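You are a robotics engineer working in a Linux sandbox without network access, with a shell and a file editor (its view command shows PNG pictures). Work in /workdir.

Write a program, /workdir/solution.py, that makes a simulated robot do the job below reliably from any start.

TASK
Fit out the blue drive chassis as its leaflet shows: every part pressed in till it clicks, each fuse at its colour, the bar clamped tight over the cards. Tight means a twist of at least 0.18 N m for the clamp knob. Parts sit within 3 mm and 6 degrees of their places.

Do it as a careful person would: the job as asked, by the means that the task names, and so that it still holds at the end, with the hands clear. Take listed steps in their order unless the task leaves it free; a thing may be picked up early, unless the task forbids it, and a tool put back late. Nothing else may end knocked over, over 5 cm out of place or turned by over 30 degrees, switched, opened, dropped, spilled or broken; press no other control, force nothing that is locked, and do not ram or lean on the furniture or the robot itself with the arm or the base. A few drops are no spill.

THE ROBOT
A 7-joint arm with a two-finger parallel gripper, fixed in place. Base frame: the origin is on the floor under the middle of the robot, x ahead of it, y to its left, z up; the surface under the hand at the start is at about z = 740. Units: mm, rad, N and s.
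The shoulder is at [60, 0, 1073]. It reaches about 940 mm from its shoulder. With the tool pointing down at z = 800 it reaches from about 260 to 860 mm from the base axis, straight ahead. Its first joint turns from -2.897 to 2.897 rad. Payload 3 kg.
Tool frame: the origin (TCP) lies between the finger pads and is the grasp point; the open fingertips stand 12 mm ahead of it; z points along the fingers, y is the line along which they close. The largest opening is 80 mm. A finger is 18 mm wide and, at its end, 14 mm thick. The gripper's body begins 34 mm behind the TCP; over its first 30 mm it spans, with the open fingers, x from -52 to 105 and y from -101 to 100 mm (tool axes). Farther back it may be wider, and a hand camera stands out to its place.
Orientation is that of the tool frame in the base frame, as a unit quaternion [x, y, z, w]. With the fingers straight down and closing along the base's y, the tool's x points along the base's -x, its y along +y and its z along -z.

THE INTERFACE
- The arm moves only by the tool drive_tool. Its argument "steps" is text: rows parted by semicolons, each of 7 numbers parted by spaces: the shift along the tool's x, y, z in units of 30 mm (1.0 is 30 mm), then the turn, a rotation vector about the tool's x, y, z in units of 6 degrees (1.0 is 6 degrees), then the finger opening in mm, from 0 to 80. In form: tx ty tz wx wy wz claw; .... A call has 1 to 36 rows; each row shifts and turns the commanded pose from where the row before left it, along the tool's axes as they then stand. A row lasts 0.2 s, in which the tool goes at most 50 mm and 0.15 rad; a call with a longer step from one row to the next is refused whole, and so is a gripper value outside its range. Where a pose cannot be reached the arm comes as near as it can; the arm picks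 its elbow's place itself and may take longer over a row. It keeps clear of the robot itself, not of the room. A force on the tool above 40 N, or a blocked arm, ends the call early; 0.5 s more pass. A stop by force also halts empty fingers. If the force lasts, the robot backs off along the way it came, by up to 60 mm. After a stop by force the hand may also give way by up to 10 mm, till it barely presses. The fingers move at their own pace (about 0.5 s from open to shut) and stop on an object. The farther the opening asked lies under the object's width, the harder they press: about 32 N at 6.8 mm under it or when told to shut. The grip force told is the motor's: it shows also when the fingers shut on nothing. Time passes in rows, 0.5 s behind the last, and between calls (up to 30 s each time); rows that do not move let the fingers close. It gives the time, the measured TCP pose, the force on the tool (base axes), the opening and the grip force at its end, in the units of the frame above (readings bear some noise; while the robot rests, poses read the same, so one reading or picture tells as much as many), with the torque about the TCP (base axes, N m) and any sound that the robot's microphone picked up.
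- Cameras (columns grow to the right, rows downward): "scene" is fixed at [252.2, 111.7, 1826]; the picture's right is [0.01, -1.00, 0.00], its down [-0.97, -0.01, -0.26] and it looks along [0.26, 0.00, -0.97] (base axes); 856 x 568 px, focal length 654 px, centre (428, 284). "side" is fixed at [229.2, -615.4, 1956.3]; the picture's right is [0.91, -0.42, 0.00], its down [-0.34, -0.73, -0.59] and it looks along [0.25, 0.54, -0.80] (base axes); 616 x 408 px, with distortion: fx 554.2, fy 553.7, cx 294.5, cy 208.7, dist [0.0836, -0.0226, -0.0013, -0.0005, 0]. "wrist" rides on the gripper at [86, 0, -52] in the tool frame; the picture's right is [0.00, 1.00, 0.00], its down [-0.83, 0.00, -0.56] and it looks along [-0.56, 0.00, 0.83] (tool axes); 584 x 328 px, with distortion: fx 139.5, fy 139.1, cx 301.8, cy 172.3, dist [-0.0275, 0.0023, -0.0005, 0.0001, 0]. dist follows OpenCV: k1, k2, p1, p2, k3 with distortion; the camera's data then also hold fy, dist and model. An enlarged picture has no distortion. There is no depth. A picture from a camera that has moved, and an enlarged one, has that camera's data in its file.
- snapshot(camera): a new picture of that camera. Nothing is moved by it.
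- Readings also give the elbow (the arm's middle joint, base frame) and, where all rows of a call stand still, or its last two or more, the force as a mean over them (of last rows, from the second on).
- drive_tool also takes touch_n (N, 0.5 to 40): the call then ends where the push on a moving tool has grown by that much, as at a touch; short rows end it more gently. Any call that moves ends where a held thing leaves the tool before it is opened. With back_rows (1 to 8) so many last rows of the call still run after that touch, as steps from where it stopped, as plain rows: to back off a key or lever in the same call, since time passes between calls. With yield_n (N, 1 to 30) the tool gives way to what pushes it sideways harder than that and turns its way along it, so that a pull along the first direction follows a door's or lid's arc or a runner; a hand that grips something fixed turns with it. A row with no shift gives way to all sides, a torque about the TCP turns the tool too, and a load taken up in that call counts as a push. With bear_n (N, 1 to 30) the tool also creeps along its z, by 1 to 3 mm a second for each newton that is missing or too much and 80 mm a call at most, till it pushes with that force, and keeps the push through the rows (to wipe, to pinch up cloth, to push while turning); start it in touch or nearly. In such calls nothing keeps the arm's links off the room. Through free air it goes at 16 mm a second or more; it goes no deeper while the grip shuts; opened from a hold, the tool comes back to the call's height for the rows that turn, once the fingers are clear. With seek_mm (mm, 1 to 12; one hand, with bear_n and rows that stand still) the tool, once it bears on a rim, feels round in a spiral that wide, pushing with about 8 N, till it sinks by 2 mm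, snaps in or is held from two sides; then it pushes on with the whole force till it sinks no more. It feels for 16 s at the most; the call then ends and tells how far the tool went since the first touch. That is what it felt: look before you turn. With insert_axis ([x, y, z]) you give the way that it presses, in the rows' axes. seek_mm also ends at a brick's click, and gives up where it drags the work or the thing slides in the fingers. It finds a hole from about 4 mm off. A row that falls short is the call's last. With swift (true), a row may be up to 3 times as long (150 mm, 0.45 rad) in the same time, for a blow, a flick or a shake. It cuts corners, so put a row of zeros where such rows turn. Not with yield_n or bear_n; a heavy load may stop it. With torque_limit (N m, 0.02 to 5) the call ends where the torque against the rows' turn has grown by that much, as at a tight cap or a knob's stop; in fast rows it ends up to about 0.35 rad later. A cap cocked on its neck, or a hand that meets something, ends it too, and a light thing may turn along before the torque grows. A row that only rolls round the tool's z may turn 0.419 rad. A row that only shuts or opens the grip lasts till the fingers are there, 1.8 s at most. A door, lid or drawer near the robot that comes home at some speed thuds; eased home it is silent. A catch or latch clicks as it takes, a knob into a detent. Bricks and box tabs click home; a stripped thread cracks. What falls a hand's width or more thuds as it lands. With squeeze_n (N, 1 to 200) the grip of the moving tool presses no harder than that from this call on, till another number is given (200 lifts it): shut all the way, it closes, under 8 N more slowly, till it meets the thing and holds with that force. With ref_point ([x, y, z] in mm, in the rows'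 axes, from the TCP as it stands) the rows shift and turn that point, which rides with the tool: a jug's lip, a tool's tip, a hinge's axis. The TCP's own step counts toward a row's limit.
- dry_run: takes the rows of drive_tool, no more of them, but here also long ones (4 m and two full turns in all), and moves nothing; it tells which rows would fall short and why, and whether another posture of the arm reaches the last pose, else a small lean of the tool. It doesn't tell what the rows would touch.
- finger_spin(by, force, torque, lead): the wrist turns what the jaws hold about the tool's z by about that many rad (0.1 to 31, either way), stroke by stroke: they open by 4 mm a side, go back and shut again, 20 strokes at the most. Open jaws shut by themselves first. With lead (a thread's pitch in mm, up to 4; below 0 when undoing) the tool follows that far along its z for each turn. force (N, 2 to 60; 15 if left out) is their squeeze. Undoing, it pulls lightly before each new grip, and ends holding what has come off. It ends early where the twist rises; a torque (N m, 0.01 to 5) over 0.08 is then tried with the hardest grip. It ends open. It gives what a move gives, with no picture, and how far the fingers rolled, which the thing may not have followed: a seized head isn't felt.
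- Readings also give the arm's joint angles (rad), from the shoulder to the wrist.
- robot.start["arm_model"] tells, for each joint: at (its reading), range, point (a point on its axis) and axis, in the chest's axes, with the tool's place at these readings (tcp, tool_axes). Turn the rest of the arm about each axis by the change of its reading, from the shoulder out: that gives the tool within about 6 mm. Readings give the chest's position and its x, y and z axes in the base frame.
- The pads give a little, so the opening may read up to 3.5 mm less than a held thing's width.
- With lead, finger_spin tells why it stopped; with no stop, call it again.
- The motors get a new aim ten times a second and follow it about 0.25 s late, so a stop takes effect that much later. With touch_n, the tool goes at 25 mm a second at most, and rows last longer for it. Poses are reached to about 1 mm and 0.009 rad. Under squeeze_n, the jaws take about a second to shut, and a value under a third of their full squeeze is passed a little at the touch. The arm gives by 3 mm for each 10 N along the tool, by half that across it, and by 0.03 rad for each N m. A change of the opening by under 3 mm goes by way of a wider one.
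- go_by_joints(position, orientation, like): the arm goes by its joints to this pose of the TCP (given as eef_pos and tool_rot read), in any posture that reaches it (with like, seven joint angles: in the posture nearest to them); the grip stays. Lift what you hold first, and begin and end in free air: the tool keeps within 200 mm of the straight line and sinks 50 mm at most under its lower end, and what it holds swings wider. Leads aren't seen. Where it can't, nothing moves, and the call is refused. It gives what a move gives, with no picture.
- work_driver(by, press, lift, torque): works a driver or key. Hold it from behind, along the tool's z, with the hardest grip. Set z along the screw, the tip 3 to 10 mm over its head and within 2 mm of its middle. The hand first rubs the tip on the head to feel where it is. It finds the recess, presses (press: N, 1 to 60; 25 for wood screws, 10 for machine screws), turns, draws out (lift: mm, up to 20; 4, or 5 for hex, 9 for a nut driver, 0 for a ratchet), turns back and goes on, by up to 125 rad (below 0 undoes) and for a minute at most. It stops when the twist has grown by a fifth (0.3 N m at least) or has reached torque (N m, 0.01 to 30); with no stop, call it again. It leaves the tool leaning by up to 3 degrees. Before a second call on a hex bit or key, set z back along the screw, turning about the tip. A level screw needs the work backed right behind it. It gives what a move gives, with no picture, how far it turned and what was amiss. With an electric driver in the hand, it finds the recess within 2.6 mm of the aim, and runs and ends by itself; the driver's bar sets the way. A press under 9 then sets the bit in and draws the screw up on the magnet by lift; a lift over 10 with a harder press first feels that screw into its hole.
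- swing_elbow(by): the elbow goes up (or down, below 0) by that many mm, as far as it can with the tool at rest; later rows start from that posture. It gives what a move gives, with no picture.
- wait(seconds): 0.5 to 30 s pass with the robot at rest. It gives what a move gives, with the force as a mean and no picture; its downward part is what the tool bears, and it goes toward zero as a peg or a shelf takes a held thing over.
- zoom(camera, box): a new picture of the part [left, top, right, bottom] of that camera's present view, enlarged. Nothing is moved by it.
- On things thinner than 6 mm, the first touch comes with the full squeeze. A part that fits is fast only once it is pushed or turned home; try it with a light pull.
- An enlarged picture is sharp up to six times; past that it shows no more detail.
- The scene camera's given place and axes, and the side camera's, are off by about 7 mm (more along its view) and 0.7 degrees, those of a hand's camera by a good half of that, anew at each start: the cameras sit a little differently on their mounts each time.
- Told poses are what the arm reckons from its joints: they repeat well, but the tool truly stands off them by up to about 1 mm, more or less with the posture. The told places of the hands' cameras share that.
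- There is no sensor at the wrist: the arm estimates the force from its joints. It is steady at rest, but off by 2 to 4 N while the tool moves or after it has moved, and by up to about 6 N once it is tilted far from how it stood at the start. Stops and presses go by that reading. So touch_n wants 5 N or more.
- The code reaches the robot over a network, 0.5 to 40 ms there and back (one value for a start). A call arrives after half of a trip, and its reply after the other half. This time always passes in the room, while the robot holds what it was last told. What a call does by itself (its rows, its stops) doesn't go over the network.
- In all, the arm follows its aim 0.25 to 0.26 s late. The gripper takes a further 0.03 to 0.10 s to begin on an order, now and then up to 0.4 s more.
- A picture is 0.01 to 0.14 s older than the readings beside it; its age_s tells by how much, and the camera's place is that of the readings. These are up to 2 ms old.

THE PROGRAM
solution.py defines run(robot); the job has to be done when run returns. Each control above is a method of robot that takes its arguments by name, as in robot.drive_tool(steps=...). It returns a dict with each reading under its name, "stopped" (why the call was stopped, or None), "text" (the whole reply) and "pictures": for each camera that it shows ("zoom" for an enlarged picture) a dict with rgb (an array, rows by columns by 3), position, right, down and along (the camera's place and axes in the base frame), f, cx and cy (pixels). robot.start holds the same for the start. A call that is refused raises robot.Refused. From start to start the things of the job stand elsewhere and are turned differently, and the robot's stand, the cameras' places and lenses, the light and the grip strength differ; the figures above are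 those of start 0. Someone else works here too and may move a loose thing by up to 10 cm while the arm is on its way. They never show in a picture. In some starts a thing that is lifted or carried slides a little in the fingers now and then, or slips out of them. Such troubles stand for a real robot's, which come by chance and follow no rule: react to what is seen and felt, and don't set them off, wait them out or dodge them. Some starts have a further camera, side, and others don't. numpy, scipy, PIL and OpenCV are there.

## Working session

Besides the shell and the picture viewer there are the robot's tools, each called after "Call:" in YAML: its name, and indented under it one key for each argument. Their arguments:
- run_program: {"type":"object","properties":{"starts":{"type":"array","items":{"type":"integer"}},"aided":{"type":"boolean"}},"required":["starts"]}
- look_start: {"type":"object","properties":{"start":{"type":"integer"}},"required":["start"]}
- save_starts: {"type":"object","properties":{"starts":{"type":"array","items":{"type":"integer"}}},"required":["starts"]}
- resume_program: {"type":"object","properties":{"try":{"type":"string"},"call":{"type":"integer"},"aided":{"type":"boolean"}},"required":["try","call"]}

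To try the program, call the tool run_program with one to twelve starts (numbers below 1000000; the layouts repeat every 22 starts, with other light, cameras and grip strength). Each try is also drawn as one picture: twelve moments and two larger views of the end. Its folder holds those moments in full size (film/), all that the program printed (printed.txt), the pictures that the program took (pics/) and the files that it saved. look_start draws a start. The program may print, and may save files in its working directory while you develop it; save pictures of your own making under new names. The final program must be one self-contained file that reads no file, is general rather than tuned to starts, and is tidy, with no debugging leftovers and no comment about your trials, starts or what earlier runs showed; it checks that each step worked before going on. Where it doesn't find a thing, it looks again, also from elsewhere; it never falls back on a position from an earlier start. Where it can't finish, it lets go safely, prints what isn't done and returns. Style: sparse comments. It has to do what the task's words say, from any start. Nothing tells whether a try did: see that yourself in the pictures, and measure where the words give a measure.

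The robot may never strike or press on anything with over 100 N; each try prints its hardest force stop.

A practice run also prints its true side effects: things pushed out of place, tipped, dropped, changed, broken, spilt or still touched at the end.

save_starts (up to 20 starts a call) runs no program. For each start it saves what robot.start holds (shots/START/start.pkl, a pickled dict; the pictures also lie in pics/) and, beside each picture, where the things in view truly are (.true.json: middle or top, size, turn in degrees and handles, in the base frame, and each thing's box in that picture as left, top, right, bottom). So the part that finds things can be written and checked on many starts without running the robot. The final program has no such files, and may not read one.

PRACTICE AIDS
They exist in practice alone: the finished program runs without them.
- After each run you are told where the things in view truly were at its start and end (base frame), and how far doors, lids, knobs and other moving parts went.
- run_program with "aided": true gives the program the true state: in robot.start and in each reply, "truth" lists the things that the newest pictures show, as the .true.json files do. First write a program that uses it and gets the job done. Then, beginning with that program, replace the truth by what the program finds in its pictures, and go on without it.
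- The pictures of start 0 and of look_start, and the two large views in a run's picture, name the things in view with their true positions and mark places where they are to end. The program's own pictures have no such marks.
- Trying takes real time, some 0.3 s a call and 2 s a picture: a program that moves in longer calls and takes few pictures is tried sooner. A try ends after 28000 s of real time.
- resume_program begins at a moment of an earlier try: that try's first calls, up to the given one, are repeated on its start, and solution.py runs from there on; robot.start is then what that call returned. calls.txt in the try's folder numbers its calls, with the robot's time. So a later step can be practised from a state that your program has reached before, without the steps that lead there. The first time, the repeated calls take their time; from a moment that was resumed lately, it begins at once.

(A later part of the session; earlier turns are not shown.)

```bash
cd /workdir && wc -l src/* && cat build.sh && ls runs | tail -8
```

```text
   213 src/10_geometry.py
   180 src/20_models.py
   270 src/30_vision.py
   138 src/35_parts.py
   265 src/40_finding.py
    96 src/45_ground.py
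   211 src/50_arm.py
   151 src/55_scene.py
   172 src/60_cell.py
   165 src/65_finder.py
   279 src/70_planner.py
   272 src/80_hand.py
   229 src/90_job.py
  2641 total
#!/bin/bash
cd /workdir
if [ "$1" = dev ]; then cat src/[0-9]*.py $2 > solution.py; else cat src/[0-9]*.py | grep -v '#dbg$' > solution.py; fi
cat src/[0-9]*.py > dev/sol.py
python3 -c "import solution" && wc -l solution.py
044_start73
045_start73
046_start68
047_start83
047_start86
047_start87
047_start95
048_start95
```

```bash
cd /workdir && cat src/90_job.py
```

```text
# ---------------------------------------------------------------- the job

class Job:
    PATIENCE = 18

    def __init__(self, robot):
        self.cell = Cell(robot)
        self.arm, self.scene = self.cell.arm, self.cell.scene
        self.finder, self.planner, self.hand = Finder(self.cell), Planner(self.cell), Hand(self.cell)
        self.done, self.shunned, self.caught, self.wary = {}, [], [], True

    def to_do(self, kinds):
        return [i for i, (kind, _) in enumerate(SEATS) if kind in kinds and i not in self.done]

    def choose(self, kind, seat):
        """The plan for the next part to take, and that part; it may be one that is in the way."""
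        loose = [part for part in self.scene.loose()
                 if not any(wanted is part.kind and other is not seat and sits_in(wanted, part.T, other) for wanted, other in SEATS)]
        blocking = [part for part in loose
                    if min(solid.outside(apply(part.T, part.kind.skin)).min() for solid in kind.shape.placed(seat)) < 2]
        parts = blocking or sorted((part for part in loose if part.kind is kind), key=lambda part: lean(part.T))
        best = None
        for turns, part in product(((0,), TURNS), parts):
            if best is None or best[0].cost > (3 if turns == (0,) else 46):
                plan = self.planner.plan(part, seat if part.kind is kind else None, turns, self.shunned)
                best = (plan, part) if plan and (best is None or plan.cost < best[0].cost) else best
        for part, other in product(parts, loose):
            if best is None and other not in parts and norm(other.middle - part.middle) < 110:
                plan = self.planner.plan(other, None, (0,), self.shunned)
                best = plan and (plan, other)
        return best

    def fetch(self, part, plan):
        """Takes a part. The first time that it looks other than expected, it is set down to be examined anew."""
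        note("plan", part.kind.name, part.middle, "cost", plan.cost, "home", plan.home, "tilt", steepness(plan.pick), "opening", plan.opening, plan.grasp[:3, 3])  #dbg
        self.shunned.append(plan.pick)
        handy = self.planner.hazard(self.scene.ground(part), plan.pick[None], np.array([plan.span + 3]))[0][0] < 1
        self.hand.take(part, plan)
        clarity = self.hand.lift(part)
        if clarity is None:
            self.loosen(part)
            raise Trouble(f"the {part.kind.name} did not come free")
        if clarity < .47 and self.wary:
            self.wary, part.merit = False, 0
            if handy:
                self.hand.set_down(part, self.hand.way_back(part))
            raise Trouble(f"the {part.kind.name} did not sit in the fingers as expected")
        self.shunned.pop()

    def draw_out(self, kind, seat):
        """Drags a part that cannot be gripped to a better place; tells whether there was a way to."""
        for part in self.scene.loose(kind) if kind in SMALL_PARTS else []:
            move = self.planner.drag(part, seat)
            note("drag", part.kind.name, part.middle, move and (steepness(move[0]), move[1]))  #dbg
            if move:
                self.hand.drag(part, *move)
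                return True
        return False

    def loosen(self, part):
        """Works a fuse whose blades are caught in the tray into a slot, or over. Each try counts against the part."""
        kind, bumps, worked = part.kind, self.arm.bumps, False
        self.caught += [kind] * 3
        while kind in FUSES and self.scene.in_tray(part, 1) and self.caught.count(kind) < self.PATIENCE:
            self.finder.find_tray_again()
            self.finder.find_again(part)
            part = next(iter(self.scene.loose(kind)), None)
            if part is None or lean(part.T) > 80 or abs(part.solids[0].corners[:, 2].min() - TRAY_TOP) > 4:
                return
            note("REL", untwist(inv(self.scene.place_of("tray")) @ part.T) * (1, 1, 1, 57, 57, 57), lean(part.T))  #dbg
            past = apply(inv(self.scene.place_of("tray")), part.middle)[0] - SLOT_X
            if worked and lean(part.T) < 4 and abs(past) < 2.5:
                return
            if lean(part.T) < 20 and past > 2.5:
                self.hand.slide_along(part)
            else:
                self.hand.tip_over(part)
            worked = True
            self.caught.append(kind)
            self.scene.doubt(part)
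            self.arm.bumps, part.merit = bumps, 0

    def deliver(self, part, seat):
        """Carries the held part to its seat, or to a rest, and lets go; tells whether it went into the seat."""
        pushes = 0
        for attempt in range(6):
            plan = self.planner.place(part, seat, Grasps(part.grasp[None], np.array([self.arm.width + .6]), np.zeros(1)))
            place = plan.place if plan else self.hand.way_back(part)
            note("deliver", plan and plan.cost, plan and plan.home, place[:3, 3], lean(place), steepness(place @ part.grasp))  #dbg
            self.cell.travel(self.hand.hover(part, place))
            picture, _, change = self.hand.inspect(part)
            if change > 3 and attempt < 4:
                continue
            place = self.corrected(place, picture, part)
            if not (plan and plan.home):
                self.hand.set_down(part, place)
                return False
            if self.hand.push_in(part, place):
                self.hand.let_go()
                return True
            self.arm.nudge((part.kind.sink + 5) * Z, 8)
            pushes += 1
            if pushes == 2:
                break
        part.merit = 0
        raise Trouble(f"the {part.kind.name} did not go in")

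    def corrected(self, place, picture, held):
        """A place on a fixture, as the picture has that fixture; this also takes out the arm's error in this posture."""
        foot = place[:3, 3] * (1, 1, 0) + 6 * Z
        for name, (shape, T) in self.scene.fixtures.items():
            if shape in (CHASSIS, TRAY, RACK) and any(solid.outside(foot) < 0 for solid in shape.placed(T)):
                mark, found = self.scene.sight_fixture(name, picture, held)
                note(name, untwist(inv(T) @ found) * (1, 1, 1, 57, 57, 57), mark)  #dbg
                if mark > .3:
                    if shape is not CHASSIS and norm((found - T)[:2, 3]) > 2:
                        self.scene.fixtures[name] = (shape, T @ twist(untwist(inv(T) @ found) * (1, 1, 0, 0, 0, 1)))
                    return found @ inv(T) @ place
                self.scene.tray_doubted |= shape is TRAY
        return place

    def fasten(self, part, seat):
        """Makes a part fast that sits in its seat; tells whether that worked."""
        if part.kind is BAR:
            return (part.T - seat)[2, 3] < 2.5
        if part.kind is KNOB:
            tight = self.hand.tighten(seat, *self.planner.stroke(part, seat))
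            return tight and self.hand.sees_at(part, seat, 1.5)
        return self.hand.press(seat) and (self.arm.snapped or self.hand.sees_at(part, seat, 2))

    def recover(self):
        """After a trouble, sets a held part down, or notes a lost one as such."""
        for _ in range(2):
            with suppress(Trouble):
                if self.cell.holds():
                    self.deliver(self.cell.load, None)
        with suppress(Trouble):
            if self.cell.holds():
                self.hand.feel_down(-self.arm.aim[2, 3] * Z, 8)
                self.hand.let_go()
        if self.cell.load is not None:
            T = self.arm.tool @ inv(self.cell.load.grasp)
            fall = apply(T, self.cell.load.kind.shape.corners)[:, 2].min() - self.scene.ground().under(T[:3, 3])
            self.hand.release(shift(z=-max(fall, 0)) @ T)

    def fill(self, kind, seat):
        """Gets a part of the kind into the seat and makes it fast; returns it, or None."""
        self.wary, stuck = True, False
        for _ in range(14):
            if self.arm.bumps > 3:
                raise Trouble("the arm keeps meeting something that it has not seen")
            if self.caught.count(kind) >= self.PATIENCE:
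                break
            if self.arm.reading["time_s"] > 2700: raise RuntimeError("too long")  #dbg
            try:
                self.finder.refresh(kind, seat)
                part = next((part for part in self.scene.loose(kind) if sits_in(kind, part.T, seat)), None)
                if part is None or stuck and kind is not KNOB:
                    plan, part = self.choose(kind, seat) or (None, None)
                    if part is None:
                        if self.draw_out(kind, seat):
                            continue
                        return None
                    self.fetch(part, plan)
                    stuck = False
                    if not self.deliver(part, seat if part.kind is kind else None):
                        continue
                    if kind in CLICKING and self.arm.snapped:
                        return part
                    if kind not in CLICKING and not self.hand.sees_at(part, seat, 2.5 if kind is BAR else 10):
                        continue
                    part.T = seat
                stuck = True
                self.scene.doubt(part)
                if self.fasten(part, seat):
                    return part
            except Trouble as trouble:
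                print(f"At {self.arm.reading['time_s']:.0f} s {trouble}.")
                note("TROUBLE", trouble)  #dbg
                self.recover()
        return None

    def complete(self, i):
        part = self.fill(*SEATS[i])
        if part:
            part.T, part.fitted, part.doubted = SEATS[i][1], True, False
            self.done[i] = part
            note("DONE", part.kind.name, time.process_time())  #dbg

    def mend(self):
        """After a part was heard to pop out, presses all of them home again."""
        self.arm.popped = False
        for i, part in list(self.done.items()):
            with suppress(Trouble):
                if part.kind in CLICKING and (part.kind not in CARDS or self.to_do([BAR])) and not self.hand.press(part.T):
                    self.done.pop(i).fitted = False
                    self.scene.doubt(part)
                    self.complete(i)

    def work(self):
        self.cell.find_chassis()
        self.finder.take_stock()
        for stage, needs in ((CLICKING, []), ([BAR], CARDS), ([KNOB], [BAR])):
            for i in 2 * self.to_do(stage):
                if i not in self.done and not self.to_do(needs):
                    self.complete(i)
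                for _ in range(3):
                    if self.arm.popped:
                        self.mend()

    def withdraw(self):
        self.recover()
        with suppress(Trouble):
            self.cell.travel(shift(-170, 0, 260) @ DOWN)


def run(robot):
    job = Job(robot)
    try:
        job.work()
    except Trouble as trouble:
        print(f"Stopped: {trouble}.")
    except Exception: traceback.print_exc()  #dbg
    job.withdraw()
    left = ", ".join(SEATS[i][0].name for i in job.to_do(CLICKING + [BAR, KNOB]))
    print(f"Not fitted: {left}." if left else "The chassis is fitted out.")
    pickle.dump(dict(frame=job.arm.frame, lens=job.arm.lens, mount=job.arm.mount, shots=SHOTS, inhand=INHAND, clutter=job.scene.clutter[::4, ::4], fix={k: v[1] for k, v in job.scene.fixtures.items()}, parts=[(p.kind.name, p.T, p.merit) for p in job.scene.parts]), open("state.pkl", "wb"))  #dbg
    print("cpu", round(time.process_time()), "MB", resource.getrusage(0).ru_maxrss // 1000)  #dbg
    open("log.txt", "w").write("\n".join(LOG))  #dbg
```

```bash
cd /workdir && cat src/80_hand.py
```

```text
# ---------------------------------------------------------------- handling parts

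class Hand:
    """Takes a part, keeps an eye on how it sits in the fingers, and makes it fast."""

    def __init__(self, cell):
        self.cell, self.arm, self.scene = cell, cell.arm, cell.scene
        self.origin, self.unseen = None, []

    def feel_down(self, way, force=12.):
        """Moves till something is met, and tells how much of the way is left."""
        arm = self.arm
        goal, before = arm.aim[:3, 3] + way, arm.force
        for _ in range(3):
            stopped = arm.nudge(goal - arm.aim[:3, 3], 5, touch_n=force)
            self.cell.check_load()
            if not stopped or norm(arm.force - before) > 5:
                break
        return unit(way) @ (goal - arm.tool[:3, 3])

    def sight(self, part):
        """The part as a picture from just above shows it; raises if it is no longer there."""
        picture = self.arm.photograph(part.middle, 2 if part.kind is BAR else 3.5)
        shape, others, upward = part.kind.shape, self.scene.around(part.middle, part), part.T[2, :3] ** 2
        spread = np.r_[1.5 - 1.2 * upward, .015 + .025 * upward]
        tries = [fit(shape, T, [picture], spread, (2, 1.2, .8, .6), others)[0]
                 for T in (part.T, slide_onto(shape, part.T, picture, 5, others))]
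        marks = [support(shape, T, picture, others) for T in tries]
        best = int(marks[1].sum() > 1.2 * marks[0].sum())
        note("sight", picture.number, part.kind.name, untwist(inv(part.T) @ tries[best]) * (1, 1, 1, 57, 57, 57), len(marks[best]), marks[best].mean())  #dbg
        if len(marks[best]) < 30:
            return part.T
        if marks[best].mean() > .4 and norm(apply(tries[best], part.kind.middle) - part.middle) < 3.5:
            return tries[best]
        if any(norm(part.middle - point) < 1.5 for point in self.unseen):
            return part.T
        self.unseen.append(part.middle)
        self.scene.doubt(part)
        raise Trouble(f"the {part.kind.name} is no longer where it was")

    def take(self, part, plan):
        arm, up = self.arm, approach(plan.pick)
        tips = apply(plan.pick, finger_skin(round(plan.opening)))[:, 2].min()
        rise = up * max(4, (part.levels.max() + 3 - tips) / up[2])
        self.cell.travel(shift(*rise + 14 * Z) @ plan.pick, plan.opening)
        lying = inv(part.T) @ plan.pick
        pick = self.sight(part) @ lying
        self.scene.doubt(part)
        arm.move(shift(*rise) @ pick)
        arm.settle(shift(*rise) @ pick, within=.4 if plan.opening < plan.span + 8 else .8)
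        arrived = self.feel_down(-rise) < 3
        if arrived:
            arm.grip(0)
        askew = spans(part, plan.pick[None])[0]
        jammed = askew > plan.span + 2 and plan.span + 1 <= arm.width < askew + 3
        if not (arrived and (jammed or -2.4 < arm.width - plan.span < 1)):
            arm.grip(max(plan.opening, arm.width + 3.3 * arrived))
            arm.nudge(rise + 10 * Z, 8)
            part.merit = 0
            raise Trouble(f"the fingers did not get hold of the {part.kind.name}")
        part.grasp = (lying if jammed else plan.grasp) @ twist(untwist(inv(pick) @ arm.tool) * (1, 0, 1, 0, 1, 0))
        self.cell.load, self.origin = part, arm.tool

    def lift(self, part):
        """Lifts a part just taken and tells how clearly it then shows in the fingers; None if it does not come free."""
        arm, height = self.arm, part.kind.sink + 12
        lifted, pocketed = shift(z=height) @ arm.aim, self.scene.in_tray(part, 1)
        stuck = arm.move(lifted, 8, touch_n=20)
        self.cell.check_load()
        if not stuck:
            self.cell.follow([lifted] * 2)
            picture, clarity, _ = self.inspect(part)
            if not (pocketed and self.scene.tray_came_up(picture, part, height)):
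                return clarity
        self.feel_down((self.origin - arm.aim)[:3, 3], 15)
        self.let_go()
        return None

    def drag(self, part, tool, way):
        """Presses lightly on a part with shut fingers and draws it along."""
        arm = self.arm
        self.cell.travel(shift(z=12) @ tool, 0)
        arm.settle(shift(z=12) @ tool, within=.6)
        self.scene.doubt(part)
        part.merit = 0
        if self.feel_down(-17 * Z, 7) > .8:
            arm.move(shift(z=(arm.tool - arm.aim)[2, 3] - 2) @ arm.aim)
            start = arm.aim
            arm.nudge(way, 5, touch_n=20)
            arm.photograph(apply(arm.tool, 12 * Z), 2.2)  #dbg
            part.T = shift(*(arm.aim - start)[:3, 3]) @ part.T
        arm.nudge(20 * Z, 7)

    def slide_along(self, fuse):
        """Squeezes a fuse that is stuck in the tray towards the slots, with one finger outside the tray's end."""
        arm, tray, ground = self.arm, self.scene.place_of("tray"), self.scene.ground(fuse)
        x, y, _ = apply(inv(tray), fuse.middle)
        span = x + (fuse.kind.size[0] + TRAY_LENGTH) / 2
        tools = [tray @ shift((span - TRAY_LENGTH) / 2 + .6, y, TRAY_TOP + 11) @ turn(Y, -11) @ turn(Z, yaw) @ DOWN for yaw in (90, -90)]
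        for tool in tools:
            if span < 75 and ground.finger_room(tool[None], 80)[0] >= 0 and self.cell.can_hold(tool, ground) is not None:
                up = -32 * tool[:3, 2]
                self.cell.travel(shift(*up) @ tool, min(80, span + 10))
                arm.settle(shift(*up) @ tool, within=.6)
                if self.feel_down(-up) < 3:
                    arm.grip(span)
                    for _ in range(16):
                        arm.opening = arm.width - 9
                        if arm.drive([arm.aim] * 6) or arm.width < max(span - (x - SLOT_X) + 1.5, arm.opening + 3):
                            break
                    arm.photograph(fuse.middle, 2.2)  #dbg
                    arm.grip(arm.width + 8)
                arm.nudge(up, 7)
                return

    def tip_over(self, fuse):
        """Tips a fuse on the tray over its bottom edge. The fingertips roll on the tray and so hold that down."""
        arm, (length, width, height), ground, T = self.arm, fuse.kind.size, self.scene.ground(fuse), fuse.T
        if T[:2, 0] @ (self.scene.place_of("tray") - T)[:2, 3] < 0:
            T = T @ turn(Z, 180)
        edge = shift(*apply(T, (length / 2, 0, -height))[:2], TRAY_TOP - 4) @ turn(Z, heading(T[:3, 1]) - 90)
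        arcs = [[edge @ turn(Y, angle) @ shift(-8, 0, 12) @ turn(Z, yaw) @ DOWN for angle in range(12, 52, 3)] for yaw in (0, 180)]
        arc = max((list(takewhile(lambda tool: self.cell.can_hold(shift(z=4) @ tool, ground) is not None, arc)) for arc in arcs), key=len)
        for _ in range(2 if len(arc) > 6 else 0):
            self.cell.travel(shift(z=35) @ arc[0], width + 6)
            if self.feel_down(-30 * Z) > 3:
                break
            arm.move(arc[0], 1)
            arm.grip(0)
            arm.drive([*arc, arc[-1]])
            arm.photograph(fuse.middle, 2.6)  #dbg
            arm.grip(width + 6)
            arm.nudge(35 * Z, 7)
            fuse.T = edge @ shift(z=4) @ turn(Y, max(lean(T) + 40, 70)) @ shift(-length / 2, 0, height)

    def inspect(self, part):
        """Measures how the part sits in the fingers. Returns the picture, how clear it is, and the change."""
        kind, corners = part.kind, part.kind.shape.corners
        picture = self.arm.photograph(apply(self.arm.tool @ inv(part.grasp), corners.mean(0)), 2.6 if kind in SMALL_PARTS else 1.7)
        if kind is BAR:
            return picture, 1, 0
        merit, T = held_pose(kind, part.grasp, picture)
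        change = norm(apply(T, corners) - apply(picture.tool @ inv(part.grasp), corners), axis=1).max()
        note("in hand", picture.number, kind.name, untwist(inv(picture.tool) @ T @ part.grasp) * (1, 1, 1, 57, 57, 57), "merit", merit, "moved", change)  #dbg
        INHAND.append((picture.number, kind.name, T))  #dbg
        if merit < .25:
            return picture, merit, 0
        part.grasp = inv(T) @ picture.tool
        return picture, merit, change

    def release(self, T):
        """Notes that the held part is now loose, at about this pose."""
        part, self.cell.load = self.cell.load, None
        part.T, part.grasp = T, None
        self.scene.doubt(part)

    def let_go(self, by=3.4):
        """Opens the fingers and draws them off the part."""
        arm, part = self.arm, self.cell.load
        self.release(arm.tool @ inv(part.grasp))
        arm.grip(arm.width + by)
        tips = apply(arm.tool, finger_skin(round(arm.opening)))[:, 2].min()
        arm.nudge(approach(arm.tool) * max(6, part.levels.max() + 8 - tips), 6)

    def way_back(self, part):
        """The pose in which the held part goes back to where it was taken."""
        T = self.origin @ inv(part.grasp)
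        return shift(z=max(0, part.levels.min() - apply(T, part.kind.shape.corners)[:, 2].min())) @ T

    def set_down(self, part, place):
        """Lowers a part and lets go. An upright one goes along its own axis and feels sideways for its pocket."""
        arm, upright = self.arm, lean(place) < 16
        above = (part.kind.sink + 2) * (place[:3, 2] if upright else Z)
        for aside in (0, -2.5, 2.5, -5, 5) if upright else (0,):
            over = shift(*above) @ place @ shift(y=aside) @ part.grasp
            arm.nudge((over - arm.aim)[2, 3] * Z)
            arm.move(over)
            arm.settle(over, apply(inv(part.grasp), -part.kind.size[2] * Z), .5)
            if self.feel_down(-above - .8 * Z, 8) < 4:
                break
            note("missed pocket", aside)  #dbg
        room = self.scene.ground().finger_room(shift(z=1) @ arm.tool[None], arm.width + 3)[0]
        self.let_go(3.4 + np.clip(room, 0, 8))

    def hover(self, part, place):
        """A tool pose over the place, in which the held part and the fingers are clear."""
        tools = np.array([shift(z=part.kind.sink + height) @ place @ part.grasp for height in range(12, 43, 6)])
        return tools[np.argmax(self.scene.ground().finger_room(tools, self.arm.width) >= 3)]

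    def push_in(self, part, seat):
        """Lowers the part into its seat as far as the fingers can take it; tells whether it went in."""
        arm, kind = self.arm, part.kind
        goal, enough, force = {BLOCK: (7, 8.4, 12), BAR: (0, 11, 10), KNOB: (4, 9.5, 8)}.get(kind, (-4, 0, 18))
        over, foot = shift(z=kind.sink + 2) @ seat @ part.grasp, apply(inv(part.grasp), kind.shape.corners[:, 2].min() * Z)
        drop = (over - arm.aim)[2, 3] * Z
        arm.snapped = False
        arm.move(shift(*-drop) @ over)
        arm.settle(shift(*-drop) @ over, foot, .5)
        if self.feel_down(drop) < 2:
            arm.settle(over, foot, degrees=.25 if kind is BAR else .5)
            self.feel_down((goal - kind.sink - 2) * Z, force)
        height = (arm.tool @ inv(part.grasp) - seat)[2, 3]
        note("pushed to", height, arm.snapped)  #dbg
        if not arm.snapped and height > enough:
            axis = [round(float(v), 4) for v in -arm.aim[2, :3]]
            arm.drive([arm.aim] * 2, bear_n=25 if force > 12 else 10, seek_mm=3, insert_axis=axis)
            arm.aim = arm.tool
            self.cell.check_load()
            height = (arm.tool @ inv(part.grasp) - seat)[2, 3]
            note("sought to", height, arm.snapped)  #dbg
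        return arm.snapped or height < max(enough, 4)

    def sees_at(self, part, seat, heights):
        """Whether a picture from here shows the part in its seat, within this range of heights."""
        kind, others = part.kind, self.scene.around(seat[:3, 3], part)
        picture = self.arm.photograph(apply(seat, kind.middle), 2 if kind is BAR else 3.5)
        tries = [fit(kind.shape, shift(z=height) @ seat, [picture], (.5, .5, 1.5, .015, .015, .015), (2, 1.2, .8, .6), others)[0]
                 for height in (0, 3.5, 7)]
        merit, T = max(((close_merit(kind, T, picture, others), T) for T in tries), key=lambda found: found[0])
        note("seen", picture.number, kind.name, untwist(inv(seat) @ T) * (1, 1, 1, 57, 57, 57), merit)  #dbg
        INHAND.append((picture.number, kind.name, T))  #dbg
        return merit > .45 and sits_in(kind, T, seat, heights)

    def press(self, seat):
        """Presses on a part's top with shut fingers till it clicks; tells whether it is then at its level."""
        arm, over = self.arm, shift(*seat[:3, 3] + 25 * Z) @ DOWN
        arm.snapped = False
        for force in (15, 25, 35):
            self.cell.travel(over, 0)
            arm.settle(over, within=.6)
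            height = self.feel_down(-(13 + .3 * force) * Z, force) - .3 * force
            note("pressed", height, arm.snapped)  #dbg
            arm.nudge(20 * Z, 10)
            if arm.snapped:
                return True
        return -5 < height < 2.5

    def tighten(self, seat, hold, sweep):
        """Turns a knob down its stud in strokes; tells whether it ended tight.

        The jaws are the torque limiter. They ride over the knob's corners at 0.25 to 0.35 N m,
        which shows in their opening.
        """
        arm, slips = self.arm, 0

        def tool(angle, height=0.):
            return seat @ shift(z=height) @ turn(Z, -angle) @ hold

        def arc(first, last, sinking):
            return [tool(angle, -sinking * angle / sweep) for angle in np.linspace(first, last, abs(last - first) // 8 + 2)]

        self.cell.travel(tool(0, 24), KNOB_OPENING)
        arm.settle(tool(0, 24), within=.5)
        if self.feel_down(-24 * Z) > 3:
            raise Trouble("the fingers did not get round the knob")
        for _ in range(3000 // sweep):
            widths, arm.opening = [], 0
            for first, last in ((0, sweep - 30), (sweep - 30, sweep - 15), (sweep - 15, sweep)):
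                stopped = arm.drive(arc(first, last, 1), squeeze_n=26)
                widths.append(arm.width)
                if stopped:
                    break
            note("stroke", widths, arm.reading["ft_torque"], stopped)  #dbg
            slips = slips + 1 if np.ptp(widths) > .9 else 0
            arm.grip(KNOB_OPENING, squeeze_n=200)
            if slips == 2 or stopped or min(widths) < 22:
                break
            self.cell.follow(arc(sweep, 0, 0))
        arm.nudge(24 * Z, 8)
        return slips == 2
```

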